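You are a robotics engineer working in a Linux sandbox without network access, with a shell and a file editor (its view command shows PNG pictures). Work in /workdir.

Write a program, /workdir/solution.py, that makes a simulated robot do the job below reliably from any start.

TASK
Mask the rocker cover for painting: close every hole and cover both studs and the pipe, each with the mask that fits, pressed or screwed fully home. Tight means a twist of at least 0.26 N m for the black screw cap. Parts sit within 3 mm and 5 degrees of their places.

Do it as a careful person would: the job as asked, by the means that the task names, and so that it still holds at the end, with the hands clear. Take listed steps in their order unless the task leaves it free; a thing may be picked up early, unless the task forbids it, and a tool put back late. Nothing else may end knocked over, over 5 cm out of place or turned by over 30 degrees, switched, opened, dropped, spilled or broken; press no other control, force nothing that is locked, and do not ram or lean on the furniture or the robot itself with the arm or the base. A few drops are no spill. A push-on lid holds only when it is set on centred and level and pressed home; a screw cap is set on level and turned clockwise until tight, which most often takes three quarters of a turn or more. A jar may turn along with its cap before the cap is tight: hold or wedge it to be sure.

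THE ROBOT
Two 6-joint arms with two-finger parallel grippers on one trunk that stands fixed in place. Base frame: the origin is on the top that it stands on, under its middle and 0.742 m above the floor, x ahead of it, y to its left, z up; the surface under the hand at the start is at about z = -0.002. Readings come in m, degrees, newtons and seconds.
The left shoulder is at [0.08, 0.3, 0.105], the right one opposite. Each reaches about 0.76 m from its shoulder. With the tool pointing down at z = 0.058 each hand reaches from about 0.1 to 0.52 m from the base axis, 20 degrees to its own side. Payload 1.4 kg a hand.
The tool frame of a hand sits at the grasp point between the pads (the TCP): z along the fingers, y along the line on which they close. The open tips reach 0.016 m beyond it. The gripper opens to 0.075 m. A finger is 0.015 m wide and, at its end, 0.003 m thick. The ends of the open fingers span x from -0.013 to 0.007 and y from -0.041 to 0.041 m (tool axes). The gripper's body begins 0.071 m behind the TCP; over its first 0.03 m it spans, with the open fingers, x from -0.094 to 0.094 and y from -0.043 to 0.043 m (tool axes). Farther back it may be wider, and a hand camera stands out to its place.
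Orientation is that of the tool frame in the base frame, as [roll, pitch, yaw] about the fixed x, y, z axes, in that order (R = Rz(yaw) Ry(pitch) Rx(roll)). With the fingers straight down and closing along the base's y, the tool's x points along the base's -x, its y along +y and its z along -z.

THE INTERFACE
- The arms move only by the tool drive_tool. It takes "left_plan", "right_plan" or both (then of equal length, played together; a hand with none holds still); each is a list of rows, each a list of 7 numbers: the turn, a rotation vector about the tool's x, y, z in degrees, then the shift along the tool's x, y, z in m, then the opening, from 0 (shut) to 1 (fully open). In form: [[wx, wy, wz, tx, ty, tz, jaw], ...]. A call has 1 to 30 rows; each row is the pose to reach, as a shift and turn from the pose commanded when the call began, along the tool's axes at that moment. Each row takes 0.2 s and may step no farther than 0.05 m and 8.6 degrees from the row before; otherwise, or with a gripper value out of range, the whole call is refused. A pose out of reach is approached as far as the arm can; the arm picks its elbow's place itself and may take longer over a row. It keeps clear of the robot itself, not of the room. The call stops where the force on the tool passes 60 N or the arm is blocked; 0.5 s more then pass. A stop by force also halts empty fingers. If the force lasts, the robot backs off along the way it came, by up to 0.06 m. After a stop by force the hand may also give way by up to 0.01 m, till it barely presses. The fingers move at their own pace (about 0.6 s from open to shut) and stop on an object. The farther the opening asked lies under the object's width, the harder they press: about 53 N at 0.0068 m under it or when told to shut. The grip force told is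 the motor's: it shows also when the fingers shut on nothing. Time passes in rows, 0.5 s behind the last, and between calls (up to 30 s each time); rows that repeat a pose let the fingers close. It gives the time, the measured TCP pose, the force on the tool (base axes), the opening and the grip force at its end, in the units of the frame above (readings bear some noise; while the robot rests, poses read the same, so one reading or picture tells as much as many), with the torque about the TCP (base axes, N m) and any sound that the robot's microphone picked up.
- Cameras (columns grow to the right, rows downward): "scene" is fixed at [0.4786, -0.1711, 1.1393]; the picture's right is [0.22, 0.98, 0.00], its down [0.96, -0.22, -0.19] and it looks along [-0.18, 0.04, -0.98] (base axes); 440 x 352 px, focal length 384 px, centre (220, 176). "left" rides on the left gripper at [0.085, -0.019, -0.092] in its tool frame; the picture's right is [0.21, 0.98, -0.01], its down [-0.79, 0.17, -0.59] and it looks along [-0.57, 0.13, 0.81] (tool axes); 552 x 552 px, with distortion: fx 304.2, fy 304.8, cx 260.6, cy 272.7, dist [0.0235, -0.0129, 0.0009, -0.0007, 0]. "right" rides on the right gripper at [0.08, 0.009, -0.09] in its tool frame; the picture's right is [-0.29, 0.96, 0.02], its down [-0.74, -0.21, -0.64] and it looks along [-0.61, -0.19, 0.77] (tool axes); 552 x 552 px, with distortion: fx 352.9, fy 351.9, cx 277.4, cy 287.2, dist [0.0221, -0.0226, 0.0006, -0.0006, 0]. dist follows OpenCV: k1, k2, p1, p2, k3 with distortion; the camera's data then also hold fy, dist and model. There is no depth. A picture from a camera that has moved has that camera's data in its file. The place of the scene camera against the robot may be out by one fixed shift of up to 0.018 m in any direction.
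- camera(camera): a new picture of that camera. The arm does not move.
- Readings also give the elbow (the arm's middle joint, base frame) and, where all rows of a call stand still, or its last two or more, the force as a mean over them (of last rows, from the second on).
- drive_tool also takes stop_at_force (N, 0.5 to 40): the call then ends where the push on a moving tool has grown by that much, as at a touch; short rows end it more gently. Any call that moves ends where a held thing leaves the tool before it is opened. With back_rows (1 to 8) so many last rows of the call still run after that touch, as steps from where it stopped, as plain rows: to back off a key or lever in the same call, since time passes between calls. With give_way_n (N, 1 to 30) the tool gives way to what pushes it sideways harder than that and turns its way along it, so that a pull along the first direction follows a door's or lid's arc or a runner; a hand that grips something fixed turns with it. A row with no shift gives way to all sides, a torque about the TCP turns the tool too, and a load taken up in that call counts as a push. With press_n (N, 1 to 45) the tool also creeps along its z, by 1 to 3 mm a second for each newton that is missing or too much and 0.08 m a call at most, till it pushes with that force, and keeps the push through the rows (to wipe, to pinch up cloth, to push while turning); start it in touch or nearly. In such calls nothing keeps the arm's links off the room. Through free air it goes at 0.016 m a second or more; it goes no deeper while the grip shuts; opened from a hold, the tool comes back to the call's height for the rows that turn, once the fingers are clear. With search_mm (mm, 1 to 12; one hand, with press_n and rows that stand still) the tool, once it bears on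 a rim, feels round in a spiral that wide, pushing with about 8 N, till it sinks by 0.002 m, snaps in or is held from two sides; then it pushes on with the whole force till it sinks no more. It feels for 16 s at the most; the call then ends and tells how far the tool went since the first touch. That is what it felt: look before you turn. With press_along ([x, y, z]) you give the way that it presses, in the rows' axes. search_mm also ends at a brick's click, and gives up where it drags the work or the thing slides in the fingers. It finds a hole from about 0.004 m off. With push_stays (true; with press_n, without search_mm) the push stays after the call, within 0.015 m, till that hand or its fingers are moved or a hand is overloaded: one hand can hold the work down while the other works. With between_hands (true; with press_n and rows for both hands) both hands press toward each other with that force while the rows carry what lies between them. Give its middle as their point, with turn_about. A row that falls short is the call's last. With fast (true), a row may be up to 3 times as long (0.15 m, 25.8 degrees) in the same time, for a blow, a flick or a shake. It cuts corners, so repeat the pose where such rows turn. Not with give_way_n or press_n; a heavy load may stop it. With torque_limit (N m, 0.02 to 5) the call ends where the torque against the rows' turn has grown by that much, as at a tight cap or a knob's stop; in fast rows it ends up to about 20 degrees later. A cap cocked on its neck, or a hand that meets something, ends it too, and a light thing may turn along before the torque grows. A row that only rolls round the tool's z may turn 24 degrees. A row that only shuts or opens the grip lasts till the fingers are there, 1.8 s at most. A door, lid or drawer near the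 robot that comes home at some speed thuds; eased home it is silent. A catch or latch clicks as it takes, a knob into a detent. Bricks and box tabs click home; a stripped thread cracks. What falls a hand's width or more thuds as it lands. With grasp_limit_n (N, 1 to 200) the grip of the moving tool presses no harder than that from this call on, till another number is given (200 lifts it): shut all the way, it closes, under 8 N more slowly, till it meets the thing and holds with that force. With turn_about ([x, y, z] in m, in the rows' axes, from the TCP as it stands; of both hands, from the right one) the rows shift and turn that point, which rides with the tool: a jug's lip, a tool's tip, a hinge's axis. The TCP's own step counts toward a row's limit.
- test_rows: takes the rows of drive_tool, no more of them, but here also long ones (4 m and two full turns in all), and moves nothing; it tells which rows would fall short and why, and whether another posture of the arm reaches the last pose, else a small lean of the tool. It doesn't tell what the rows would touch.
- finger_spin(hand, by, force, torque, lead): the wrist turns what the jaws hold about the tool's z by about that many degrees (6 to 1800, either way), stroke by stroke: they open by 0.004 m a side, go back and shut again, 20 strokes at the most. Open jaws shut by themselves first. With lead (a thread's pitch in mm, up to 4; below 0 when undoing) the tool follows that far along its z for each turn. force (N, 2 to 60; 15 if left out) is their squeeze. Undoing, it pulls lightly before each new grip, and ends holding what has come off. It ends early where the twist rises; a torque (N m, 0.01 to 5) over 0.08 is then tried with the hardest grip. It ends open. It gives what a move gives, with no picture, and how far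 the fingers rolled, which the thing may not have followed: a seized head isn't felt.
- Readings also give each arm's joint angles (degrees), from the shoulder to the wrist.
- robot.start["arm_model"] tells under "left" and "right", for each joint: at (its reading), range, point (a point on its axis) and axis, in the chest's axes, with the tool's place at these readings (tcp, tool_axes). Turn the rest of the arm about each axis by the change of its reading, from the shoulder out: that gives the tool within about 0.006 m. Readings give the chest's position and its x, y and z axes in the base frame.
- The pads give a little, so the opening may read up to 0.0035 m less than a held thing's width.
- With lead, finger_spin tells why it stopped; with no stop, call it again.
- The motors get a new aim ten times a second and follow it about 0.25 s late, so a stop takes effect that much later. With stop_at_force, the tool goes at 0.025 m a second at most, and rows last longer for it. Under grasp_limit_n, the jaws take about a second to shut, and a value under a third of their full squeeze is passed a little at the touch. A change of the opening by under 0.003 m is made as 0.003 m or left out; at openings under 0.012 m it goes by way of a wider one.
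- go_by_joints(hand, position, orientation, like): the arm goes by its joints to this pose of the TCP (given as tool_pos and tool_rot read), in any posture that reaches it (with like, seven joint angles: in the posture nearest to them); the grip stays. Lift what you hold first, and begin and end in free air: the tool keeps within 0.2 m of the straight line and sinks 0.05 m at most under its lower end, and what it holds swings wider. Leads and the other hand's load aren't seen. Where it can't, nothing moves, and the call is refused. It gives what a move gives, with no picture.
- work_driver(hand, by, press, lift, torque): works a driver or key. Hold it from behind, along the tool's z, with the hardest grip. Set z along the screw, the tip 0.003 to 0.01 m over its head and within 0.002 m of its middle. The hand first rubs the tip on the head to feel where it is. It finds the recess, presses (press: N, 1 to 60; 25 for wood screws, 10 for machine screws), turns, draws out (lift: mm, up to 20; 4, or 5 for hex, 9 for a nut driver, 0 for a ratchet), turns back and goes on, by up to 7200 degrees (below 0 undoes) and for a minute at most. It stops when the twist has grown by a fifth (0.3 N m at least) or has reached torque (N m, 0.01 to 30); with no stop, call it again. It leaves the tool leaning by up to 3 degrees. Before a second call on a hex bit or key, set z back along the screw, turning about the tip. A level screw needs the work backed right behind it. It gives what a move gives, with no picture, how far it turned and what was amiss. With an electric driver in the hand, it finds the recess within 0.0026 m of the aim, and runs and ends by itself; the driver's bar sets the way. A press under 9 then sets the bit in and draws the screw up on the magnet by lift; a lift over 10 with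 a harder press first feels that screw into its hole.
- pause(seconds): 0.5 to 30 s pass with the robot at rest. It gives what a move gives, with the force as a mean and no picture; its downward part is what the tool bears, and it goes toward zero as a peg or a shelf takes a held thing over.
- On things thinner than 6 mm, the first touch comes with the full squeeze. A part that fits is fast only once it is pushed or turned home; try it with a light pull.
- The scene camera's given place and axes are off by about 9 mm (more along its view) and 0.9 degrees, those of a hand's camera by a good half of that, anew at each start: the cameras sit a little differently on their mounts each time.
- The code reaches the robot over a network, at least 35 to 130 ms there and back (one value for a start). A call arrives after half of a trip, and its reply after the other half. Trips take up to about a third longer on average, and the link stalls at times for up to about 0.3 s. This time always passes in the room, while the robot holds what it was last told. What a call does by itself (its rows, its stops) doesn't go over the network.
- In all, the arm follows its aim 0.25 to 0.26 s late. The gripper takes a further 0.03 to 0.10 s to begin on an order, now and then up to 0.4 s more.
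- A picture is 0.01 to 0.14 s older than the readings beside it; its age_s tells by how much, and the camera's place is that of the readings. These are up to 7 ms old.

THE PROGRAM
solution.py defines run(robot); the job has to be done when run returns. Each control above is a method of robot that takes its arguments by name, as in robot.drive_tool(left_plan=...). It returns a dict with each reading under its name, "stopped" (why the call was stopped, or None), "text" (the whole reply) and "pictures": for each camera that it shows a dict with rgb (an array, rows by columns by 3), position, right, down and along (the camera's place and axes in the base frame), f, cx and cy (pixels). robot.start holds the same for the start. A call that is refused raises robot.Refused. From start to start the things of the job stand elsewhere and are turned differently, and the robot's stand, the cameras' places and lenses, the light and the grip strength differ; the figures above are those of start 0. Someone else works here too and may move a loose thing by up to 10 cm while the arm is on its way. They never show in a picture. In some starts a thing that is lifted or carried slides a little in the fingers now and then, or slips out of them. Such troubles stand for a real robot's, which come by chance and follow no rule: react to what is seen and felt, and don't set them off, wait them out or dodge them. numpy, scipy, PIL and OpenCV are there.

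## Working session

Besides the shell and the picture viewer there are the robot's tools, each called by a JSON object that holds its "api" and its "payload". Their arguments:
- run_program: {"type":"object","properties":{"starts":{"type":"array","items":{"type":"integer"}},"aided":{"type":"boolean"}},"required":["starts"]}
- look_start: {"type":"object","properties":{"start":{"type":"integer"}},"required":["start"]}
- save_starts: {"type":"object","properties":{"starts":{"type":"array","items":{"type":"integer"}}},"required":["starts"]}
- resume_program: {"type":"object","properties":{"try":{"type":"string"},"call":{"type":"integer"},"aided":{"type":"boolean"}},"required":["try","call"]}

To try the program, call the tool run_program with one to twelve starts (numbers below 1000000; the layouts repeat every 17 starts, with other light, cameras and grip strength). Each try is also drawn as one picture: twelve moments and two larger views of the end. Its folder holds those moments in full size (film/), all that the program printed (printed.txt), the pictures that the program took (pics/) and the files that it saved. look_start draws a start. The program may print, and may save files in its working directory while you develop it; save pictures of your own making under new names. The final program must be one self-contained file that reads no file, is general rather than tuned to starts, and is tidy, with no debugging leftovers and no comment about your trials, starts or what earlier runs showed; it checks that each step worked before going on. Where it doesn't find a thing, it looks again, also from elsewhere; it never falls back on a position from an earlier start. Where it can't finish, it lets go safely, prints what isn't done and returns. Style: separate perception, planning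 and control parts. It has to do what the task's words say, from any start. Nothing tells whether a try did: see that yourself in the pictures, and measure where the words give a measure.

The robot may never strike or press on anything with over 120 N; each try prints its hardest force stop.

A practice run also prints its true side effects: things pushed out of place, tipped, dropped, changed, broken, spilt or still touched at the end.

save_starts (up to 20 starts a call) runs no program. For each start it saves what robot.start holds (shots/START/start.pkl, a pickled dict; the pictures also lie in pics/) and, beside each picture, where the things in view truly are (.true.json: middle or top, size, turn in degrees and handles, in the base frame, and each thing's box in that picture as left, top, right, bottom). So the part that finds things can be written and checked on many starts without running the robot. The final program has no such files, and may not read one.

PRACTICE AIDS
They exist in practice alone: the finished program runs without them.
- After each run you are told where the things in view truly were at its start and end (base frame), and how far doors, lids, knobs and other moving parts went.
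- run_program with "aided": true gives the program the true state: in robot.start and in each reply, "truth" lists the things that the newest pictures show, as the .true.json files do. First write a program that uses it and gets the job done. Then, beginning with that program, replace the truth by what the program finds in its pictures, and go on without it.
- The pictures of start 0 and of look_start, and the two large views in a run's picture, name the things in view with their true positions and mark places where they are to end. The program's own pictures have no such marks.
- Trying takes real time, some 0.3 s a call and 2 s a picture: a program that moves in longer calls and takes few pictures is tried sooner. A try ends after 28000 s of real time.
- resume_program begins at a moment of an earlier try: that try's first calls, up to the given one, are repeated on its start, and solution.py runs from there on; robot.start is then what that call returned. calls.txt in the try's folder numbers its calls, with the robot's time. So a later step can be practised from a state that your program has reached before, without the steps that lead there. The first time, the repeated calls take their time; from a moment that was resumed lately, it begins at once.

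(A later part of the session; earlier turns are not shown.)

View /workdir/tmp/a.png

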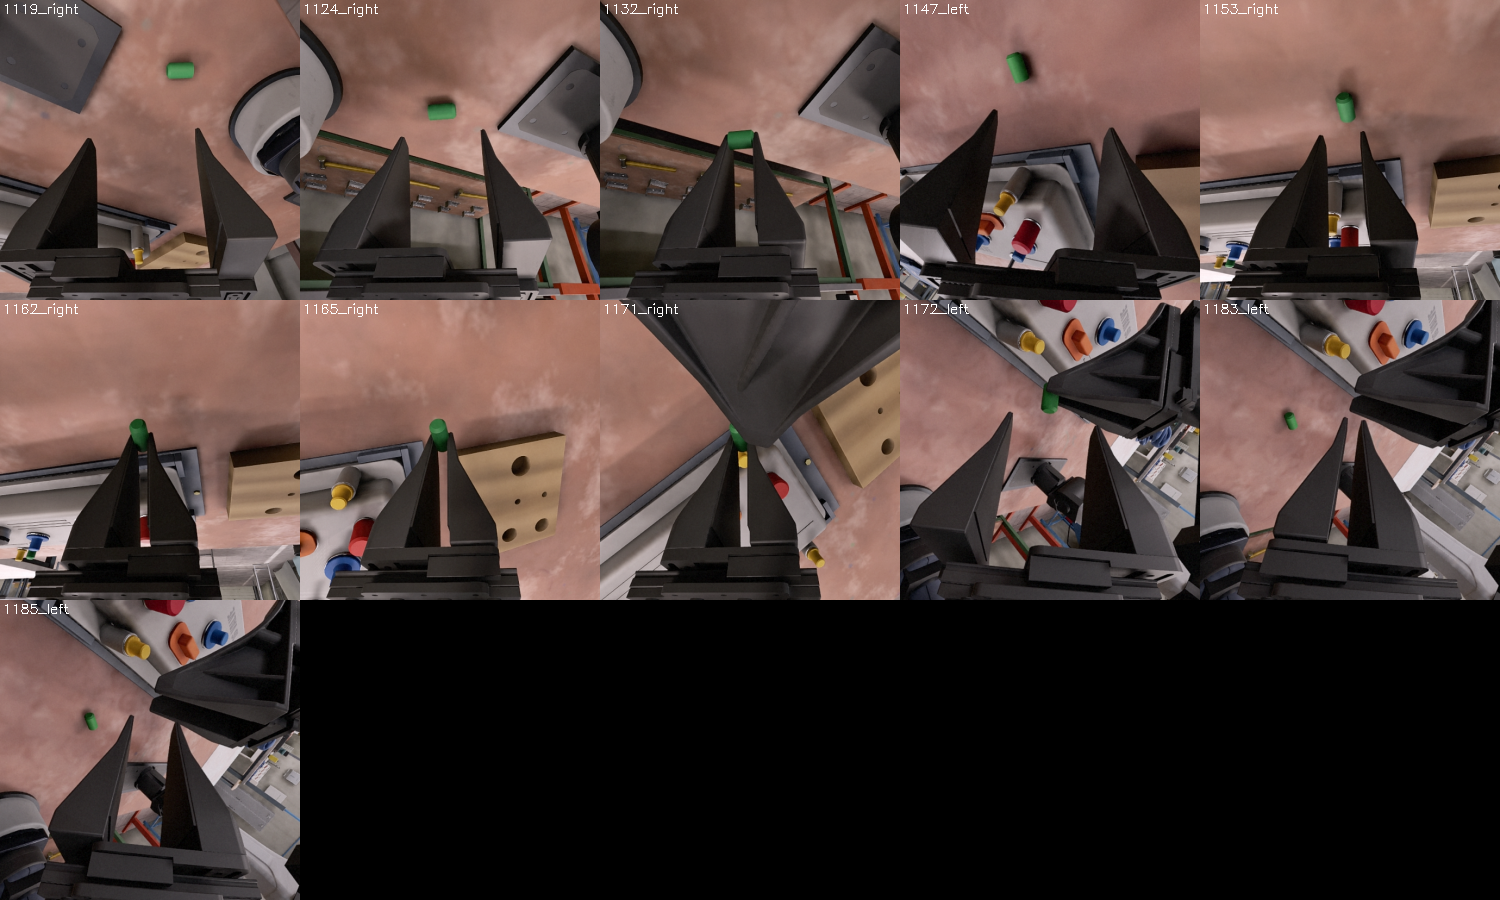

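```bash
cd /workdir && for f in runs/0{2[1-9],30}_start*/trace.txt; do awk -v F=${f:5:13} '/ offered /&&/green|red/{n=4; printf "%s ", F} n>0{ s=$0; sub(/ t[0-9]+\]/,"]",s); printf "%s | ", substr(s,1,75); n--; if(n==0) print ""}' $f; done | cut -c1-290; sed -n '1100,1175p' runs/029_start101/calls.txt | awk '{printf "%s%s(%s) ", substr($4,1,1), ($4=="camera"?$1:""), substr($2,3)}'
```

```text
023_start11/t [1244] offered #142 blue tilt 78 ov 0.88/1.27 [-0.5 -0.6 1.4] | [1253] grip [-0.6 0.7 0.3] 14.1 12.3 51.6 | [1257] held #143 blue tilt 77 ov 0.93/1.21 [-0.5 -0.3 0.5 -0.4 -1.6 0.1] | [1262] held #144 blue tilt 1 ov 0.90/1.25 [0.1 0.4 0.2 0.2 -1.1 -0.2] | 
023_start11/t [2181] offered #244 blue tilt 64 ov 0.93/1.37 [-1.2 1.1 2.6] | [2185] grip [0.2 -0.3 1.3] 14.1 12.3 50.9 | [2189] held #245 blue tilt 64 ov 0.97/1.27 [1.2 -0.4 1.1 0.4 -0.5 0.0] | [2194] held #246 blue tilt 1 ov 0.94/1.27 [0.1 0.0 0.3 -0.5 -0.6 0.2] | 
023_start13/t [420] offered #47 red tilt 114 ov 0.69/0.77 [-1.0 0.1 -0.4] | [425] grip [-0.4 -0.9 -1.0] 20.5 18.9 10.8 | [429] held #48 red tilt 113 ov 0.98/1.24 [-0.7 -0.0 -0.7 0.4 -0.4 -0.5] | [437] handover [207.0 97.8 101.0] [-30 -3 122 59 30 -55] [88 -2 167 -62 21  | 
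023_start13/t [439] offered #50 red tilt 97 ov 0.71/0.98 [1.3 0.4 0.6] | [445] grip [0.1 0.0 0.6] 20.5 19.8 4.9 | [449] held #51 red tilt 96 ov 0.99/1.24 [-0.3 -0.2 -0.7 -0.3 0.3 0.3] | [454] held #52 red tilt 0 ov 0.98/1.21 [-0.2 0.1 0.1 0.1 -0.8 0.1] | 
023_start13/t [562] offered #74 yellow tilt 54 ov 0.90/1.21 [1.0 -0.6 3.1] | [567] grip [0.4 0.9 -1.0] 11.7 10.2 58.5 | [571] held #75 yellow tilt 54 ov 0.94/1.08 [0.2 -0.3 0.4 0.1 0.5 0.0] | [576] held #76 yellow tilt 2 ov 0.95/1.11 [0.2 0.1 0.1 -0.3 0.2 -0.0] | 
023_start13/t [658] offered #90 yellow tilt 60 ov 0.93/1.27 [1.5 -0.2 0.8] | [662] grip [-0.2 1.0 0.6] 11.7 10.6 58.7 | [666] held #91 yellow tilt 60 ov 0.90/1.11 [-1.1 0.1 -0.2 0.7 -0.7 -0.3] | [670] held #92 yellow tilt 1 ov 0.83/1.00 [-0.4 0.1 -0.3 -0.3 1.0 0.0] | 
023_start13/t [727] offered #102 yellow tilt 71 ov 0.90/1.22 [-0.6 -0.4 -0.6] | [734] grip [0.2 0.8 0.8] 11.7 14.4 58.9 | [736] SETBACK yellow bung the fingers did not close on it as planned ['adva | [737] held #103 yellow tilt 69 ov 0.92/1.21 [-0.0 0.0 0.2 0.0 1.7 0.0] | 
023_start13/t [746] offered #105 yellow tilt 64 ov 0.84/1.20 [-1.3 0.2 -0.2] | [750] grip [0.3 -0.3 0.1] 11.7 10.2 59.2 | [754] held #106 yellow tilt 65 ov 0.95/1.18 [-0.6 0.2 -0.2 -0.4 -0.2 0.1] | [759] held #107 yellow tilt 1 ov 0.91/1.11 [-0.0 0.1 0.0 0.7 -0.7 -0.1] | 
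023_start16/t [424] offered #57 yellow tilt 133 ov 0.19/0.03 [0.7 -3.6 4.7] | 023_start16/t [424] SETBACK yellow bung it is not offered as planned ['advance', 'hand_ov | [425] held #58 yellow tilt 134 ov 0.00/0.30 [0.1 0.2 0.2 -0.7 0.7 0.3] | [432] handover [354.8 36.5 165.3] [38 0 146 -50
023_start16/t [434] offered #60 yellow tilt 105 ov 0.77/1.17 [-5.7 -1.9 0.3] | 023_start16/t [434] SETBACK yellow bung it is not offered as planned ['advance', 'hand_ov | [435] held #61 yellow tilt 105 ov 0.00/-0.06 [-0.0 0.0 -0.0 -0.0 -0.0 -0.0] | [442] handover [227.5 105.0 102.0] [52 8 
023_start16/t [444] offered #63 yellow tilt 120 ov 0.17/0.07 [0.3 -4.1 2.3] | 023_start16/t [444] SETBACK yellow bung it is not offered as planned ['advance', 'hand_ov | [452] set down yellow bung [79.1 17.0 48.8] | [455] next yellow bung [79.1 17.0 48.8] 0 1 | [460] examine #64 yellow [67
023_start16/t [494] offered #70 yellow tilt 43 ov 0.93/1.31 [1.1 1.1 1.1] | [500] grip [0.3 -0.3 -0.3] 12 11.1 53.8 | [504] held #71 yellow tilt 43 ov 0.90/1.09 [0.1 0.0 0.4 0.2 -0.5 -0.0] | [507] held #72 yellow tilt 0 ov 0.90/1.13 [-0.2 0.0 0.2 0.3 -0.1 0.0] | 
023_start16/t [594] offered #86 yellow tilt 78 ov 0.91/1.27 [-1.0 -2.1 0.6] | [598] grip [0.8 0.3 -0.2] 12 10.4 53.9 | [602] held #87 yellow tilt 79 ov 0.97/1.20 [-0.7 -0.0 0.4 0.3 0.2 -0.0] | [608] held #88 yellow tilt 2 ov 0.90/1.14 [-0.3 0.1 0.3 0.2 0.6 -0.0] | 
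023_start7/tr [574] offered #69 yellow tilt 64 ov 0.91/1.26 [0.4 -0.8 0.5] | [578] grip [0.3 0.5 0.6] 12.3 10.4 55.8 | [582] held #70 yellow tilt 63 ov 0.83/0.98 [-0.3 0.2 -0.0 0.4 1.0 0.1] | [588] held #71 yellow tilt 1 ov 0.97/1.18 [0.1 -0.2 -0.3 0.0 0.3 0.1] | 
023_start7/tr [647] offered #79 yellow tilt 58 ov 0.94/1.23 [2.1 -0.1 -0.7] | [652] grip [-0.7 -1.0 0.3] 12.3 10.4 56.4 | [656] held #80 yellow tilt 58 ov 0.97/1.14 [-1.0 0.1 -0.3 -0.1 -0.0 0.0] | [662] held #81 yellow tilt 3 ov 0.89/1.07 [-0.1 -0.0 0.3 -0.0 -0.9 0.1] | 
023_start7/tr [726] offered #90 yellow tilt 43 ov 0.95/1.30 [0.2 0.3 0.6] | [730] grip [-0.6 0.3 0.1] 12.3 10.4 55.9 | [734] held #91 yellow tilt 43 ov 0.89/1.06 [-0.0 0.1 0.3 0.1 -0.6 -0.0] | [737] held #92 yellow tilt 0 ov 0.88/1.06 [-0.1 0.0 0.2 0.3 0.4 -0.0] | 
024_start0/tr [695] offered #94 yellow tilt 121 ov 0.92/1.49 [-0.1 0.3 0.5] | [704] grip [0.6 -0.4 -3.7] 8.09 7 52.7 | [708] held #95 yellow tilt 118 ov 0.87/1.15 [-0.5 0.2 3.0 0.2 4.5 -0.1] | [715] handover [379.1 59.4 92.9] [-17 26 94 56 40 -57] [47 -7 150 -34 7 69] | 
024_start0/tr [717] offered #97 yellow tilt 74 ov 0.90/1.26 [0.1 0.8 2.1] | [730] grip [-4.2 9.5 1.5] 12.9 0 37.4 | [732] SETBACK yellow bung the fingers did not close on it as planned ['adva | [733] held #98 yellow tilt 72 ov 0.95/1.24 [-0.0 -0.0 0.0 -0.0 0.3 0.3] | 
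024_start0/tr [742] offered #100 yellow tilt 68 ov 0.90/1.12 [0.9 2.4 1.2] | [746] grip [0.5 0.5 1.2] 12.9 11.5 53.3 | [750] held #101 yellow tilt 71 ov 0.96/1.25 [0.5 -0.1 -0.9 0.2 4.5 0.0] | [754] held #102 yellow tilt 2 ov 0.85/1.15 [0.1 -0.0 0.3 -0.1 -2.0 -0.0] | 
024_start0/tr [826] offered #115 yellow tilt 64 ov 0.96/1.34 [-1.1 -1.6 0.5] | [829] grip [-0.8 -0.5 1.5] 8.09 6.9 53 | [833] held #116 yellow tilt 63 ov 0.95/1.28 [-0.1 0.1 0.1 -0.1 2.2 -0.4] | [840] handover [280.4 51.6 96.4] [-20 18 111 60 52 -57] [55 -7 112 40 4 85] | 
024_start0/tr [842] offered #118 yellow tilt 41 ov 0.97/1.29 [1.3 0.6 0.1] | [850] grip [1.1 0.6 -0.2] 12.9 11.5 53.1 | [854] held #119 yellow tilt 44 ov 0.93/1.14 [2.3 0.3 -3.2 -0.4 -6.5 -0.1] | [860] held #120 yellow tilt 2 ov 0.98/1.14 [0.0 -0.1 -0.6 0.6 2.1 0.2] | 
024_start0/tr [907] offered #127 yellow tilt 62 ov 0.92/1.31 [1.7 0.6 -1.0] | [910] grip [0.4 -0.2 1.6] 12.9 11.5 53.2 | [914] held #128 yellow tilt 62 ov 0.90/1.16 [-0.2 -0.2 0.0 -0.1 0.1 -0.1] | [919] held #129 yellow tilt 0 ov 0.95/1.15 [-0.1 0.1 0.0 0.1 0.0 0.0] | 
024_start1/tr [669] offered #75 orange tilt 72 ov 0.72/1.01 [-0.5 1.6 1.7] | [674] grip [-0.2 0.6 -0.7] 15.5 14.2 58.5 | [678] held #76 orange tilt 72 ov 0.98/1.35 [-1.1 0.3 0.2 -2.6 -0.7 0.0] | [683] SETBACK orange sensor mask no free way ['advance', 'hand_over', 'appr | 
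024_start1/tr [691] offered #79 orange tilt 38 ov 0.97/1.51 [3.5 -1.8 -1.8] | [705] grip [-3.0 -0.1 1.7] 11.2 9.9 57.8 | [709] held #80 orange tilt 40 ov 0.94/1.17 [-1.1 -0.1 3.3 0.3 -3.0 1.2] | [714] held #81 orange tilt 2 ov 0.87/1.17 [0.2 0.4 -0.3 0.7 1.5 0.0] | 
024_start1/tr [908] offered #111 yellow tilt 52 ov 0.92/1.23 [0.9 1.6 0.9] | [915] grip [0.6 -0.7 -1.3] 11.2 15.5 58.1 | [917] SETBACK yellow bung the fingers did not close on it as planned ['adva | [918] held #112 yellow tilt 54 ov 0.95/1.23 [0.0 -0.1 -0.1 0.1 -1.3 0.3] | 
024_start1/tr [928] offered #114 yellow tilt 69 ov 0.94/1.24 [3.7 -0.1 1.3] | [935] grip [-0.8 -0.1 -1.3] 11.2 14.3 58 | [937] SETBACK yellow bung the fingers did not close on it as planned ['adva | [938] held #115 yellow tilt 71 ov 0.97/1.22 [0.3 0.0 -0.2 0.0 0.5 -0.4] | 
024_start1/tr [947] offered #117 yellow tilt 53 ov 0.93/1.30 [-0.3 -0.2 -0.1] | [960] grip [0.6 -0.3 0.5] 11.2 9.9 58.4 | [964] held #118 yellow tilt 53 ov 0.92/1.07 [-3.2 0.1 4.3 -0.4 1.6 0.0] | [967] held #119 yellow tilt 0 ov 0.94/1.09 [-0.1 -0.0 0.2 0.2 -0.1 -0.0] | 
024_start1/tr [1065] offered #131 yellow tilt 103 ov 0.93/1.23 [-1.4 2.1 0.7] | [1073] grip [0.4 -1.1 -4.2] 7.02 5.9 58.6 | [1077] held #132 yellow tilt 101 ov 0.92/1.22 [0.2 -0.0 0.4 -0.1 2.7 0.6] | [1080] stopped None ['left hand out of reach, approached as far as the arm  | 
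024_start2/tr [631] offered #83 yellow tilt 126 ov 0.89/1.31 [-0.2 -1.7 1.9] | [635] grip [0.3 0.6 0.8] 7.72 6.6 56.8 | [639] held #84 yellow tilt 124 ov 0.87/1.19 [0.3 -0.2 0.3 0.0 1.3 -0.3] | [647] handover [291.3 88.0 111.0] [-19 4 115 56 35 -67] [83 -5 153 -42 32 - | 
024_start2/tr [649] offered #86 yellow tilt 76 ov 0.93/1.34 [-0.4 0.4 -1.4] | [665] grip [-2.8 -8.3 2.3] 12.4 0 44 | [667] SETBACK yellow bung the fingers did not close on it as planned ['adva | [668] held #87 yellow tilt 74 ov 0.82/1.13 [0.3 -0.0 -0.4 -0.1 0.1 -0.0] | 
024_start2/tr [677] offered #89 yellow tilt 70 ov 0.88/1.25 [0.1 0.1 -1.5] | [680] grip [0.1 -0.1 0.6] 12.4 11 56.8 | [684] held #90 yellow tilt 70 ov 0.86/1.07 [-0.1 -0.3 0.1 -0.4 0.3 -0.0] | [687] held #91 yellow tilt 1 ov 0.93/1.16 [0.0 0.0 0.4 0.3 -0.4 0.1] | 
024_start2/tr [717] offered #98 yellow tilt 59 ov 0.91/1.26 [-0.2 -0.8 1.0] | [721] grip [-0.6 -0.1 0.7] 12.4 11 57.3 | [725] held #99 yellow tilt 59 ov 0.91/1.12 [-0.9 0.1 -0.3 -0.2 0.2 0.0] | [731] held #100 yellow tilt 1 ov 0.91/1.05 [-0.3 -0.0 0.1 0.3 0.5 0.0] | 
024_start2/tr [767] offered #107 yellow tilt 63 ov 0.85/1.19 [1.7 -0.6 -0.1] | [774] grip [-1.2 -0.6 -0.2] 12.4 10.8 57.4 | [778] held #108 yellow tilt 63 ov 0.85/0.98 [-2.1 0.0 -1.2 0.1 0.6 -0.0] | [783] held #109 yellow tilt 0 ov 0.97/1.11 [-0.2 -0.1 0.1 -0.0 -0.3 0.1] | 
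024_start2/tr [830] offered #116 yellow tilt 30 ov 0.87/1.16 [3.0 -1.3 1.6] | [834] grip [0.3 -0.4 -0.5] 12.4 11 57 | [838] held #117 yellow tilt 30 ov 0.96/1.16 [0.2 0.3 0.0 0.4 0.7 -0.0] | [843] held #118 yellow tilt 1 ov 0.96/1.18 [-0.4 -0.4 0.1 -0.6 1.0 0.0] | 
024_start3/tr [649] offered #82 yellow tilt 51 ov 0.93/1.26 [-0.4 2.3 1.4] | [654] grip [-0.1 1.2 -0.0] 11.8 10.5 50 | [658] held #83 yellow tilt 52 ov 0.97/1.19 [2.0 -0.2 1.2 0.3 1.9 0.0] | [663] held #84 yellow tilt 1 ov 0.97/1.26 [0.0 -0.1 0.3 -0.1 -1.4 0.2] | 
024_start3/tr [700] offered #91 yellow tilt 62 ov 0.94/1.30 [-0.8 -1.2 -0.0] | [709] grip [0.3 1.0 -1.1] 11.8 10.5 50.1 | [713] held #92 yellow tilt 62 ov 0.93/1.17 [1.6 0.4 0.9 0.5 1.8 0.1] | [719] held #93 yellow tilt 1 ov 0.86/1.10 [0.2 0.0 0.3 0.3 -0.8 0.0] | 
024_start3/tr [759] offered #100 yellow tilt 50 ov 0.96/1.31 [0.5 2.6 1.7] | [772] grip [0.2 -6.2 -1.0] 11.8 10.3 49.7 | [776] held #101 yellow tilt 51 ov 0.97/1.17 [0.4 0.1 0.6 -0.7 3.1 0.2] | [781] held #102 yellow tilt 0 ov 0.92/1.16 [-0.3 -0.1 0.3 -0.1 -0.1 -0.1] | 
024_start3/tr [819] offered #109 yellow tilt 62 ov 0.93/1.29 [-2.3 -2.8 -0.9] | [828] grip [-0.0 0.0 1.2] 11.8 10.5 50.1 | [832] held #110 yellow tilt 60 ov 0.93/1.09 [-2.5 0.1 -1.3 -0.9 0.1 -0.0] | [835] held #111 yellow tilt 0 ov 0.98/1.12 [-0.2 -0.1 0.0 -0.0 0.0 0.1] | 
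024_start3/tr [892] offered #120 orange tilt 68 ov 0.95/1.54 [-1.0 -4.1 1.2] | [896] grip [0.3 -0.4 0.1] 11.8 10.8 50 | [900] held #121 orange tilt 68 ov 0.95/1.28 [-1.7 0.6 0.2 0.4 0.0 -0.8] | [904] held #122 orange tilt 2 ov 0.99/1.33 [0.7 -0.2 -1.3 0.1 -1.4 1.1] | 
024_start4/tr [510] offered #85 red tilt 150 ov 0.94/1.19 [0.4 2.3 -1.3] | [513] grip [-0.6 0.7 0.5] 19.6 21.4 27.8 | [515] lag [1.6 -1.3 -0.4 4.4 0.6 2.1] [-1.6 -12.5 -2.3] | [518] held #86 red tilt 81 ov 0.00/0.25 [1.3 -0.1 1.7 0.1 -62.2 0.1] | 
024_start4/tr [562] offered #93 red tilt 35 ov 0.89/1.03 [-0.3 1.4 -2.5] | [577] grip [-1.4 -1.8 -0.3] 19.6 17.5 5.3 | [581] held #94 red tilt 39 ov 0.95/1.08 [0.3 -0.6 0.0 3.2 1.4 -0.4] | [586] held #95 red tilt 2 ov 0.94/1.13 [-0.3 0.4 0.1 2.2 0.7 -0.5] | 
024_start4/tr [803] offered #138 yellow tilt 63 ov 0.95/1.24 [-2.4 0.3 3.5] | [809] grip [0.8 0.4 -0.6] 11.2 10.2 57.5 | [813] held #139 yellow tilt 63 ov 0.96/1.19 [1.4 -0.4 1.0 -0.6 0.4 0.1] | [817] held #140 yellow tilt 1 ov 0.94/1.19 [-0.1 0.2 0.4 0.5 -1.0 -0.2] | 
024_start4/tr [870] offered #149 yellow tilt 57 ov 0.95/1.24 [1.4 -0.4 0.0] | [875] grip [-0.5 0.4 -0.3] 11.2 10 57.4 | [879] held #150 yellow tilt 57 ov 0.95/1.10 [-0.1 0.2 0.0 -0.2 0.8 -0.0] | [884] held #151 yellow tilt 0 ov 0.95/1.13 [-0.0 0.2 0.2 0.0 0.2 -0.0] | 
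024_start4/tr [923] offered #158 yellow tilt 63 ov 0.97/1.24 [0.2 -1.1 1.1] | [926] grip [-0.8 0.0 0.6] 11.2 13.8 58.1 | [928] SETBACK yellow bung the fingers did not close on it as planned ['adva | [929] held #159 yellow tilt 65 ov 0.96/1.26 [-0.0 0.0 0.1 -0.1 0.6 -0.1] | 
024_start4/tr [939] offered #161 yellow tilt 51 ov 0.94/1.24 [0.4 -1.7 3.1] | [945] grip [-0.6 0.9 0.0] 11.2 9.7 58 | [949] held #162 yellow tilt 51 ov 0.93/1.20 [0.4 0.2 0.3 0.6 0.2 -0.3] | [954] held #163 yellow tilt 0 ov 0.87/1.10 [-0.1 0.0 0.4 0.5 0.1 -0.2] | 
024_start4/tr [996] offered #170 yellow tilt 108 ov 0.89/1.18 [0.1 -1.3 1.3] | [999] grip [-0.3 -0.5 -0.0] 7.01 13.8 58 | [1001] SETBACK yellow bung the fingers did not close on it as planned ['adv | [1002] held #171 yellow tilt 108 ov 0.96/1.21 [-0.1 -0.0 0.1 0.1 -0.1 0.0] | 
024_start4/tr [1014] offered #173 yellow tilt 117 ov 0.94/1.26 [0.5 -1.3 1.2] | [1019] grip [0.5 0.3 -0.1] 7.01 13.8 58.1 | [1021] SETBACK yellow bung the fingers did not close on it as planned ['adv | [1022] held #174 yellow tilt 118 ov 0.96/1.21 [-0.0 0.0 0.0 0.1 0.1 -0.0] | 
024_start4/tr [1032] offered #176 yellow tilt 127 ov 0.98/1.26 [1.7 -1.5 2.5] | [1040] grip [-0.4 -0.1 0.7] 7.01 6 57.8 | [1044] held #177 yellow tilt 126 ov 0.91/1.19 [1.4 0.2 1.1 -0.3 0.1 0.2] | [1052] handover [273.2 112.2 97.4] [-6 10 119 66 44 -50] [55 13 158 -77 -10 | 
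024_start4/tr [1054] offered #179 yellow tilt 94 ov 0.95/1.34 [-0.1 0.1 1.4] | [1061] grip [-0.3 -1.0 -0.2] 11.2 9.5 58.1 | [1072] set down yellow bung [194.5 -46.9 15.4] | [1075] next yellow bung [194.5 -46.9 15.4] 0 1 | 
024_start5/tr [523] offered #63 green tilt 47 ov 0.90/1.26 [0.6 -0.4 0.7] | [529] grip [0.2 -0.0 -0.0] 13.7 12.2 6.8 | [533] held #64 green tilt 47 ov 0.92/1.13 [-0.2 -0.0 0.2 -0.0 0.2 0.0] | [538] held #65 green tilt 29 ov 0.93/1.06 [3.6 0.1 3.0 -0.7 -28.1 0.2] | 
024_start5/tr [664] offered #91 yellow tilt 63 ov 0.96/1.24 [0.3 -1.1 0.9] | [669] grip [0.1 -0.4 -1.6] 12.6 11.5 51.4 | [673] held #92 yellow tilt 64 ov 0.96/1.19 [0.8 0.1 0.3 -0.2 1.1 0.0] | [678] held #93 yellow tilt 2 ov 0.90/1.12 [0.0 -0.1 0.5 0.5 -1.5 -0.2] | 
024_start5/tr [729] offered #102 yellow tilt 121 ov 0.90/1.27 [0.2 -1.3 0.8] | [734] grip [0.7 -0.2 -0.0] 7.89 7.2 51.8 | [738] held #103 yellow tilt 121 ov 0.91/1.19 [-0.6 0.1 0.2 -0.3 -1.7 0.5] | [746] handover [222.6 58.2 125.2] [-14 7 129 50 66 -43] [89 -13 151 -24 35  | 
024_start5/tr [748] offered #105 yellow tilt 74 ov 0.91/1.14 [-0.5 0.9 0.4] | [756] grip [-0.0 0.0 -1.3] 12.6 11.3 52 | [760] held #106 yellow tilt 74 ov 0.97/1.14 [-0.1 -0.3 -0.1 -0.1 0.8 0.0] | [766] held #107 yellow tilt 2 ov 0.91/1.12 [-1.4 -0.0 1.9 0.3 -2.0 -0.0] | 
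024_start5/tr [811] offered #116 yellow tilt 62 ov 0.96/1.29 [1.1 -0.8 0.3] | [816] grip [1.2 -0.4 -2.6] 12.6 15.8 51.8 | [818] SETBACK yellow bung the fingers did not close on it as planned ['adva | [819] held #117 yellow tilt 62 ov 0.98/1.22 [-0.2 -0.1 0.3 0.1 -0.0 0.0] | 
024_start5/tr [830] offered #119 yellow tilt 43 ov 0.82/1.07 [1.4 -0.0 -1.5] | [837] grip [0.6 -0.9 -0.7] 12.6 11.5 51.7 | [841] held #120 yellow tilt 44 ov 0.79/1.04 [-1.8 0.2 1.0 -0.2 3.6 0.0] | [846] held #121 yellow tilt 3 ov 0.84/1.01 [0.1 0.0 0.2 0.7 -2.3 -0.2] | 
024_start5/tr [934] offered #134 yellow tilt 61 ov 0.72/1.08 [-0.5 1.4 -0.5] | [940] grip [0.6 -0.5 -0.3] 12.6 11.5 52.9 | [944] held #135 yellow tilt 61 ov 0.56/0.70 [-1.8 -0.4 1.5 0.3 0.4 -0.0] | [949] held #136 yellow tilt 0 ov 0.91/1.10 [-0.5 -0.0 0.1 0.3 -0.3 -0.0] | 
< truncated lines 57-162 >
... [781] held #109 yellow tilt 67 ov 0.98/1.31 [0.2 -0.3 0.1 -0.2 0.5 0.0] | [786] held #110 yellow tilt 1 ov 0.97/1.29 [0.1 -0.1 0.2 -0.1 -1.1 -0.1] | 
028_start4/tr [384] offered #56 yellow tilt 57 ov 1.00/1.24 [0.8 0.5 0.1] | [389] grip [-0.8 0.3 0.4] 11.2 10 58 | [393] held #57 yellow tilt 58 ov 0.95/1.16 [-1.1 -0.0 -0.6 0.0 1.2 0.0] | [397] held #58 yellow tilt 1 ov 0.95/1.15 [-0.1 0.0 0.1 0.0 -0.3 -0.1] | 
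028_start4/tr [438] offered #65 yellow tilt 76 ov 0.91/1.23 [0.8 -1.1 0.1] | [444] grip [0.5 -0.3 0.3] 11.2 9.9 58.6 | [448] held #66 yellow tilt 78 ov 0.92/1.20 [-0.2 0.3 0.2 -0.4 0.7 0.1] | [454] held #67 yellow tilt 1 ov 0.88/1.13 [-0.0 0.2 0.1 0.8 -0.6 -0.2] | 
028_start4/tr [499] offered #76 yellow tilt 64 ov 0.93/1.19 [-0.1 -1.6 1.3] | [505] grip [0.0 0.9 -1.1] 11.2 9.7 57.8 | [509] held #77 yellow tilt 64 ov 0.92/1.17 [-0.3 0.3 0.1 -0.2 1.6 0.0] | [514] held #78 yellow tilt 0 ov 0.95/1.21 [0.1 -0.1 0.1 0.2 -0.6 -0.1] | 
028_start4/tr [559] offered #87 yellow tilt 71 ov 0.98/1.25 [1.4 0.0 0.1] | [562] grip [-0.6 0.4 -0.2] 11.2 9.7 58.1 | [566] held #88 yellow tilt 73 ov 0.96/1.17 [-2.3 -0.2 0.9 0.5 3.2 -0.1] | [572] held #89 yellow tilt 2 ov 0.96/1.21 [0.3 -0.0 0.3 -1.0 -1.8 0.2] | 
030_start101/ [435] offered #45 orange tilt 57 ov 0.98/1.44 [-1.5 0.8 1.1] | [443] grip [0.4 0.0 -1.6] 16.6 15.5 53.4 | [447] held #46 orange tilt 58 ov 0.98/1.42 [-2.4 -0.3 2.1 2.0 0.3 0.6] | [455] handover [381.1 -92.0 113.4] [7 22 99 62 -51 64] [-44 5 105 26 24 81] | 
030_start101/ [457] offered #48 orange tilt 42 ov 0.97/1.44 [-0.2 -3.1 3.9] | [461] grip [0.4 -0.4 0.2] 12 10.9 53.7 | [465] held #49 orange tilt 42 ov 0.97/1.29 [0.4 0.8 0.7 0.8 -2.6 -0.7] | [470] held #50 orange tilt 2 ov 0.98/1.35 [0.8 -0.3 -1.3 0.3 1.5 0.5] | 
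030_start101/ [695] offered #88 yellow tilt 55 ov 0.96/1.19 [0.5 1.4 0.5] | [705] grip [-0.9 -0.2 -0.2] 12 10.7 53.8 | [709] held #89 yellow tilt 57 ov 0.97/1.19 [-2.1 -0.3 0.5 -0.5 3.8 0.0] | [712] held #90 yellow tilt 3 ov 0.96/1.24 [0.4 -0.1 0.4 0.1 -2.8 0.0] | 
030_start101/ [785] offered #100 yellow tilt 78 ov 0.92/1.30 [0.4 -2.7 1.1] | [790] grip [-0.8 0.5 -0.2] 7.51 6.5 54.2 | [794] held #101 yellow tilt 76 ov 0.93/1.25 [0.3 0.1 0.5 -0.0 3.1 -0.6] | [801] handover [348.5 85.2 96.2] [-13 6 120 37 38 -88] [39 1 115 10 -29 24] | 
030_start101/ [803] offered #103 yellow tilt 63 ov 0.95/1.21 [-1.4 1.3 -0.7] | [811] grip [0.5 1.1 0.8] 12 10.7 54.1 | [815] held #104 yellow tilt 63 ov 0.92/1.16 [-0.8 0.1 -0.3 0.1 -1.2 0.0] | [819] held #105 yellow tilt 0 ov 0.97/1.17 [-0.1 -0.0 0.0 0.0 -0.6 -0.0] | 
030_start101/ [861] offered #112 yellow tilt 90 ov 0.99/1.30 [-0.4 -2.8 2.4] | [865] grip [0.8 -0.2 -0.7] 7.51 6.5 54 | [869] held #113 yellow tilt 87 ov 0.95/1.24 [-0.0 0.0 0.1 0.0 2.1 -0.0] | [877] handover [254.6 85.6 92.4] [-17 7 119 59 40 -68] [79 -14 130 14 10 -8 | 
030_start101/ [879] offered #115 yellow tilt 50 ov 0.97/1.26 [0.5 0.4 -0.9] | [883] grip [0.4 0.2 -0.1] 12 10.7 54.6 | [887] held #116 yellow tilt 52 ov 0.97/1.23 [-1.6 -0.3 1.4 -0.4 3.5 0.2] | [892] held #117 yellow tilt 3 ov 0.99/1.24 [0.4 -0.1 0.2 0.1 -1.5 0.0] | 
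030_start101/ [1021] offered #134 yellow tilt 50 ov 0.97/1.25 [-1.2 1.7 0.8] | [1024] grip [0.7 0.1 1.0] 12 10.7 53.9 | [1028] held #135 yellow tilt 51 ov 0.97/1.24 [-0.5 -0.2 1.0 -0.3 3.2 0.0] | [1033] held #136 yellow tilt 1 ov 0.96/1.25 [0.2 -0.1 0.2 -0.3 -0.9 0.1] | 
030_start109/ [215] offered #26 blue tilt 98 ov 0.96/1.28 [0.6 -0.6 -0.3] | [227] grip [0.1 -0.1 -0.1] 15.4 13.7 56.3 | [231] held #27 blue tilt 99 ov 0.93/1.23 [-1.7 -0.1 -0.4 0.2 -1.2 -0.1] | [238] held #28 blue tilt 2 ov 0.95/1.24 [0.1 0.0 -0.0 -0.1 1.6 0.1] | 
030_start109/ [463] offered #71 yellow tilt 52 ov 0.91/1.16 [0.1 -0.9 0.6] | [468] grip [-0.4 -0.6 -0.7] 12.3 11 56.4 | [472] held #72 yellow tilt 52 ov 0.90/1.06 [-1.0 -0.1 -0.5 0.4 -1.2 0.1] | [478] held #73 yellow tilt 2 ov 0.97/1.08 [-0.1 -0.0 -0.2 -0.1 0.8 0.0] | 
030_start109/ [525] offered #81 yellow tilt 49 ov 1.00/1.27 [-0.7 0.2 -0.5] | [534] grip [0.5 -1.4 -0.2] 12.3 11 55.3 | [538] held #82 yellow tilt 49 ov 0.99/1.20 [-1.3 -0.3 1.9 -0.9 3.2 0.2] | [543] held #83 yellow tilt 0 ov 0.97/1.23 [0.3 0.0 -0.1 -0.0 -0.1 0.1] | 
030_start109/ [578] offered #90 yellow tilt 72 ov 0.95/1.19 [-0.7 1.4 0.7] | [581] grip [-0.3 -0.8 0.4] 12.3 11 55.4 | [585] held #91 yellow tilt 72 ov 0.94/1.11 [-0.8 -0.1 -0.2 -0.1 -0.4 -0.0] | [588] held #92 yellow tilt 1 ov 0.96/1.09 [-0.2 0.1 -0.0 -0.1 0.7 -0.2] | 
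030_start109/ [625] offered #99 yellow tilt 116 ov 0.97/1.33 [0.6 -0.6 0.7] | [628] grip [-0.2 0.7 1.7] 7.71 6.8 55.8 | [632] held #100 yellow tilt 115 ov 0.98/1.31 [-0.3 -0.0 0.4 0.0 0.9 0.1] | [640] handover [197.5 13.2 102.2] [-34 22 104 68 48 -61] [99 -25 141 22 41  | 
030_start109/ [642] offered #102 yellow tilt 59 ov 0.98/1.27 [1.3 0.4 -0.1] | [646] grip [-0.2 -0.2 -0.1] 12.3 11 55.7 | [650] held #103 yellow tilt 61 ov 0.98/1.20 [-2.3 -0.3 2.0 0.3 4.1 0.0] | [655] held #104 yellow tilt 1 ov 0.98/1.21 [0.3 -0.2 0.1 -0.4 -1.0 0.2] | 
030_start110/ [622] offered #79 yellow tilt 61 ov 0.99/1.29 [0.8 -0.2 -0.7] | [629] grip [1.1 0.3 -0.5] 11.5 10 52.3 | [633] held #80 yellow tilt 64 ov 0.98/1.23 [-1.6 -0.4 1.1 -0.0 3.1 -0.0] | [639] held #81 yellow tilt 3 ov 0.95/1.23 [0.2 -0.2 0.4 0.0 -2.7 0.1] | 
030_start110/ [674] offered #88 yellow tilt 41 ov 0.98/1.21 [-1.0 -0.6 -0.3] | [677] grip [0.1 0.1 -0.8] 11.5 10 52.3 | [681] held #89 yellow tilt 41 ov 0.96/1.16 [-0.2 0.1 0.1 -0.1 0.5 -0.0] | [687] held #90 yellow tilt 3 ov 0.97/1.13 [0.0 0.2 -0.2 -0.4 0.8 -0.0] | 
030_start110/ [732] offered #97 yellow tilt 68 ov 0.96/1.29 [-1.6 0.1 -0.8] | [739] grip [-0.7 0.7 0.4] 11.5 10 51.9 | [743] held #98 yellow tilt 68 ov 0.96/1.31 [-0.2 0.1 -0.1 0.2 1.4 0.0] | [748] held #99 yellow tilt 2 ov 0.93/1.31 [0.3 -0.1 -0.3 -0.2 -1.2 0.1] | 
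030_start111/ [696] offered #84 yellow tilt 104 ov 0.98/1.30 [-0.9 1.6 1.6] | [705] grip [-0.4 1.4 -2.3] 6.97 5.4 54.4 | [709] held #85 yellow tilt 106 ov 0.98/1.25 [0.3 -0.3 -0.2 -0.1 -1.7 -0.1] | [716] handover [357.2 -17.8 95.6] [24 25 95 56 -42 79] [-36 -23 141 1 13 -4 | 
030_start111/ [718] offered #87 yellow tilt 65 ov 0.93/1.08 [-0.2 -1.2 1.3] | [724] grip [-0.1 -0.9 -0.7] 11.2 9.2 54.5 | [728] held #88 yellow tilt 67 ov 0.92/1.05 [-0.4 -0.3 -0.1 0.5 -1.0 0.1] | [732] held #89 yellow tilt 1 ov 0.99/1.15 [0.1 -0.1 -0.0 0.0 1.0 0.0] | 
030_start111/ [774] offered #96 yellow tilt 62 ov 0.99/1.24 [-0.3 1.1 -0.3] | [781] grip [0.2 0.6 -1.0] 11.2 9.2 54.4 | [785] held #97 yellow tilt 62 ov 1.00/1.31 [0.8 -0.3 0.2 -0.3 1.1 -0.1] | [790] held #98 yellow tilt 1 ov 0.97/1.27 [0.2 -0.0 0.2 -0.3 -1.2 0.0] | 
030_start111/ [827] offered #105 yellow tilt 57 ov 0.98/1.20 [0.6 0.1 0.1] | [831] grip [0.5 0.2 1.0] 11.2 9.2 53.7 | [835] held #106 yellow tilt 60 ov 0.97/1.21 [-2.7 -0.0 2.0 -0.3 5.4 0.0] | [840] held #107 yellow tilt 2 ov 0.90/1.25 [0.3 0.2 0.2 -0.2 -1.9 -0.0] | 
030_start111/ [911] offered #116 yellow tilt 39 ov 0.97/1.16 [0.1 -0.6 0.9] | [918] grip [-0.8 -0.4 0.3] 11.2 9.2 53.5 | [922] held #117 yellow tilt 39 ov 0.94/1.19 [-1.0 0.3 -0.6 -0.1 -0.0 0.0] | [927] held #118 yellow tilt 2 ov 0.94/1.11 [-0.0 0.0 0.2 -0.1 -1.2 -0.0] | 
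030_start112/ [581] offered #70 yellow tilt 56 ov 0.92/1.19 [-0.3 -1.6 0.7] | [585] grip [0.5 -0.6 -0.4] 12.7 11.7 52.2 | [589] held #71 yellow tilt 56 ov 0.84/1.07 [-0.5 0.1 -0.3 0.2 1.0 -0.0] | [594] held #72 yellow tilt 0 ov 0.97/1.14 [-0.3 -0.2 -0.1 0.2 0.3 0.0] | 
030_start112/ [633] offered #79 yellow tilt 58 ov 0.84/1.01 [0.3 -1.8 0.9] | [636] grip [-0.1 -0.9 -0.0] 12.7 11 52.1 | [640] held #80 yellow tilt 59 ov 0.87/1.03 [-0.6 -0.0 -0.1 0.2 -1.3 0.1] | [646] held #81 yellow tilt 2 ov 0.98/1.09 [-0.0 0.3 -0.2 -0.1 -0.3 -0.1] | 
030_start112/ [694] offered #88 yellow tilt 113 ov 0.95/1.20 [1.0 1.5 1.7] | [700] grip [0.6 -0.7 -1.2] 7.93 6.8 52 | [704] held #89 yellow tilt 114 ov 0.97/1.28 [-0.6 -0.0 -0.3 -0.0 -1.1 -0.2] | [712] handover [222.3 23.3 139.8] [39 14 95 69 -35 52] [-98 -34 145 21 -38  | 
030_start112/ [714] offered #91 yellow tilt 93 ov 0.93/1.33 [0.2 -0.4 -0.9] | [719] grip [0.8 -0.7 -1.1] 12.7 11.2 51.6 | [723] held #92 yellow tilt 93 ov 0.95/1.36 [0.3 0.1 0.0 -0.3 -0.3 0.1] | [729] held #93 yellow tilt 0 ov 0.82/1.27 [0.0 -0.0 -0.1 0.0 0.1 -0.1] | 
030_start112/ [773] offered #100 yellow tilt 69 ov 0.98/1.25 [1.2 -0.1 -1.1] | [779] grip [0.2 -0.4 -1.6] 12.7 11.4 51.6 | [783] held #101 yellow tilt 71 ov 0.98/1.25 [-0.4 0.0 -0.7 0.2 2.2 0.1] | [789] held #102 yellow tilt 2 ov 0.97/1.23 [0.4 -0.0 0.6 -0.0 -2.0 -0.1] | 
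030_start113/ [608] offered #78 yellow tilt 61 ov 0.97/1.24 [1.9 -2.0 1.2] | [611] grip [-0.4 0.1 0.6] 11.3 9.8 51.4 | [615] held #79 yellow tilt 63 ov 0.95/1.18 [-0.9 0.2 -0.1 -0.2 1.0 -0.1] | [620] held #80 yellow tilt 1 ov 0.88/1.09 [-0.2 -0.0 0.0 0.7 0.6 -0.3] | 
030_start113/ [661] offered #87 yellow tilt 73 ov 0.95/1.27 [1.2 -3.0 0.0] | [665] grip [-0.6 -0.0 0.0] 11.3 9.5 51.1 | [669] held #88 yellow tilt 74 ov 0.96/1.21 [-0.2 0.6 0.0 0.4 2.0 -0.3] | [674] held #89 yellow tilt 1 ov 0.88/1.19 [-0.1 -0.1 0.4 -0.1 -0.8 0.0] | 
030_start113/ [733] offered #98 yellow tilt 81 ov 0.90/1.27 [0.0 -2.8 0.9] | [736] grip [0.5 0.2 -0.3] 7.04 5.9 51.3 | [740] held #99 yellow tilt 79 ov 0.92/1.21 [0.4 0.0 -0.0 0.2 1.3 -1.1] | [747] handover [356.8 -76.6 96.1] [-30 37 78 56 43 -86] [19 -27 148 4 -15 8 | 
030_start113/ [749] offered #101 yellow tilt 61 ov 0.82/1.05 [-0.3 1.5 -0.8] | [753] grip [0.2 -0.9 -0.1] 11.3 9.8 51.2 | [757] held #102 yellow tilt 61 ov 0.87/1.06 [-0.7 -0.0 -0.1 0.2 -0.7 -0.0] | [760] held #103 yellow tilt 0 ov 0.93/1.13 [-0.0 -0.0 0.1 -0.0 -0.3 -0.2] | 
030_start113/ [1217] offered #143 yellow tilt 48 ov 0.99/1.19 [-0.3 -0.1 -0.3] | [1232] grip [-0.8 -0.4 1.8] 11.3 9.8 51.2 | [1236] held #144 yellow tilt 49 ov 0.99/1.19 [-0.3 -0.0 0.2 0.4 0.5 -0.1] | [1241] held #145 yellow tilt 2 ov 0.95/1.17 [-0.2 -0.1 0.5 -0.2 -1.3 0.0] | 
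030_start114/ [591] offered #75 yellow tilt 51 ov 0.94/1.14 [-1.3 -1.9 0.2] | [597] grip [0.7 0.7 1.3] 12.8 11.2 56.7 | [601] held #76 yellow tilt 52 ov 0.93/1.20 [-0.3 -0.0 0.1 0.1 -1.6 -0.0] | [607] held #77 yellow tilt 2 ov 0.98/1.18 [-0.2 0.0 -0.2 0.2 1.6 0.0] | 
030_start114/ [647] offered #84 yellow tilt 54 ov 0.95/1.29 [0.0 -1.3 -2.1] | [653] grip [0.8 0.1 -0.9] 12.8 11.2 57.1 | [657] held #85 yellow tilt 54 ov 0.94/1.31 [-2.6 -0.0 -1.0 0.1 -0.0 0.1] | [662] held #86 yellow tilt 1 ov 0.92/1.28 [0.2 0.1 0.0 0.2 -1.0 -0.0] | 
030_start114/ [711] offered #95 yellow tilt 52 ov 0.96/1.25 [-0.6 2.7 1.0] | [715] grip [-0.5 -0.8 -0.3] 12.8 11.2 56.6 | [719] held #96 yellow tilt 52 ov 0.72/0.88 [0.1 0.1 0.2 0.7 0.4 -0.1] | [725] held #97 yellow tilt 1 ov 0.98/1.29 [-0.0 -0.2 0.2 -0.8 -0.2 0.2] | 
030_start114/ [802] offered #109 yellow tilt 63 ov 0.96/1.22 [-2.5 4.7 -0.1] | [811] grip [0.2 -0.6 0.4] 12.8 11.5 56.9 | [815] held #110 yellow tilt 63 ov 0.95/1.08 [-2.5 0.0 -1.0 -0.4 -0.3 -0.0] | [819] held #111 yellow tilt 0 ov 0.97/1.19 [-0.4 -0.1 0.2 0.1 -0.4 0.0] | 
030_start115/ [628] offered #80 yellow tilt 42 ov 0.97/1.16 [1.5 -2.6 2.7] | [631] grip [-0.0 0.9 -1.3] 11.7 9.9 59.7 | [635] held #81 yellow tilt 43 ov 0.96/1.24 [0.1 0.3 0.1 0.0 0.6 -0.0] | [640] held #82 yellow tilt 2 ov 0.90/1.15 [0.1 0.2 0.0 1.2 -1.5 -0.4] | 
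030_start115/ [689] offered #91 yellow tilt 65 ov 0.91/1.09 [-2.0 2.2 -0.4] | [696] grip [1.0 0.2 1.0] 11.7 9.5 59.6 | [700] held #92 yellow tilt 67 ov 0.90/1.02 [-2.0 0.2 -1.2 -0.4 -1.2 -0.0] | [703] held #93 yellow tilt 1 ov 0.93/1.07 [-0.4 -0.1 -0.3 -0.0 1.7 0.0] | 
030_start115/ [751] offered #102 yellow tilt 67 ov 0.89/1.09 [0.1 -1.6 1.0] | [757] grip [0.2 -0.4 -0.5] 11.7 9.9 58.7 | [761] held #103 yellow tilt 67 ov 0.92/1.00 [-2.2 -0.0 -2.1 -0.1 1.8 -0.0] | [767] held #104 yellow tilt 1 ov 0.95/1.03 [-0.0 0.1 -0.1 0.2 0.2 -0.0] | 
030_start115/ [834] offered #115 yellow tilt 55 ov 0.99/1.18 [1.0 -0.6 -0.9] | [839] grip [0.2 -0.4 -1.1] 11.7 9.9 58.8 | [843] held #116 yellow tilt 56 ov 0.98/1.22 [-2.1 -0.3 1.8 -0.3 4.1 0.1] | [848] held #117 yellow tilt 1 ov 0.97/1.22 [0.3 -0.3 0.1 -0.5 -0.3 0.3] | 
030_start40/t [968] offered #112 yellow tilt 61 ov 0.91/1.24 [0.4 0.1 -0.4] | [976] grip [0.0 0.9 -0.8] 11.9 9.9 51 | [980] held #113 yellow tilt 60 ov 0.93/1.16 [-0.3 0.1 0.0 -0.2 -0.3 -0.0] | [987] held #114 yellow tilt 0 ov 0.97/1.17 [-0.2 0.0 0.1 -0.3 -0.6 0.0] | 
030_start40/t [1071] offered #127 yellow tilt 52 ov 0.95/1.20 [0.0 -1.2 -0.2] | [1079] grip [-0.7 0.8 -0.3] 11.9 9.9 50.8 | [1083] held #128 yellow tilt 52 ov 0.95/1.18 [-2.0 0.1 -0.9 -0.2 -0.3 0.0] | [1088] held #129 yellow tilt 0 ov 0.96/1.20 [-0.1 -0.1 0.2 -0.5 -0.3 0.1] | 
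030_start40/t [1127] offered #136 yellow tilt 56 ov 0.99/1.22 [-1.2 0.8 -1.0] | [1133] grip [0.1 0.2 0.4] 11.9 10.2 50.3 | [1137] held #137 yellow tilt 56 ov 0.92/1.07 [-1.2 -0.2 -0.5 0.7 -0.9 0.0] | [1140] held #138 yellow tilt 2 ov 0.97/1.12 [-0.1 0.1 0.1 0.4 1.0 0.1] | 
030_start40/t [1189] offered #146 yellow tilt 92 ov 0.91/1.33 [0.6 1.2 -0.6] | [1195] grip [-0.7 -0.8 0.2] 11.9 9.9 50.9 | [1199] held #147 yellow tilt 90 ov 0.92/1.33 [0.9 0.2 0.7 -0.1 -0.8 -0.1] | [1204] held #148 yellow tilt 1 ov 0.90/1.34 [-0.1 0.1 0.0 -0.0 0.4 -0.1] | 
030_start41/t [521] offered #78 yellow tilt 79 ov 0.94/1.17 [0.8 -1.2 -1.2] | [528] grip [-0.2 -0.1 0.3] 12.3 10.6 55.5 | [532] held #79 yellow tilt 81 ov 0.92/1.07 [0.2 0.0 0.1 -0.1 -0.8 -0.0] | [536] held #80 yellow tilt 1 ov 0.95/1.14 [0.1 -0.1 0.1 0.2 -0.3 0.1] | 
030_start41/t [810] offered #110 yellow tilt 39 ov 0.99/1.30 [0.2 0.5 0.3] | [814] grip [0.1 -0.3 -0.4] 12.3 10.2 55.9 | [818] held #111 yellow tilt 40 ov 0.98/1.21 [-0.6 -0.1 -0.5 -0.1 1.5 0.0] | [823] held #112 yellow tilt 0 ov 0.95/1.21 [0.1 -0.1 0.4 -0.4 0.1 0.1] | 
030_start41/t [857] offered #119 yellow tilt 58 ov 0.96/1.18 [-0.2 0.8 -0.3] | [863] grip [-0.8 -0.1 -0.7] 12.3 10.6 55.4 | [867] held #120 yellow tilt 58 ov 0.96/1.06 [-0.2 0.0 0.1 -0.1 -0.2 0.0] | [873] held #121 yellow tilt 0 ov 0.96/1.08 [-0.1 0.0 0.1 0.0 0.0 0.0] | 
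030_start41/t [913] offered #128 yellow tilt 54 ov 0.98/1.26 [1.0 0.8 0.3] | [917] grip [0.7 -0.1 -0.1] 12.3 10.6 55.8 | [921] held #129 yellow tilt 55 ov 0.92/1.22 [-0.8 -0.2 -0.2 0.1 0.3 -0.0] | [926] held #130 yellow tilt 1 ov 0.94/1.20 [-0.1 -0.0 0.2 -0.3 -0.1 0.1] | 
d(69.6) d(74.0) c1102(74.0) c1103(74.3) d(76.0) d(76.9) d(78.5) d(80.0) d(81.8) d(83.5) d(84.6) d(86.5) c1112(86.5) d(88.5) c1114(88.5) c1115(88.7) t(89.1) d(92.7) d(96.0) t(96.1) d(98.6) c1121(98.7) t(99.0) d(01.2) c1124(01.2) t(02.0) d(05.6) t(05.6) d(09.1) d(12.4) c1130(12.5) t(13.3) d(15.4) c1133(15.5) d(17.6) d(19.2) d(20.7) d(22.3) d(24.0) d(25.2) g(26.4) g(27.1) d(28.9) c1143(28.9) t(29.9) d(33.4) d(37.0) t(37.0) d(40.6) c1149(40.6) c1150(40.8) d(42.5) d(43.5) d(45.0) d(46.6) d(48.1) d(49.1) d(50.8) d(52.3) g(53.8) g(54.6) d(56.3) d(58.1) d(59.6) c1164(59.7) t(60.0) d(64.0) t(64.0) d(66.8) c1169(66.8) d(68.6) d(70.0) d(71.0) d(71.9) d(72.9) d(74.0) 
```

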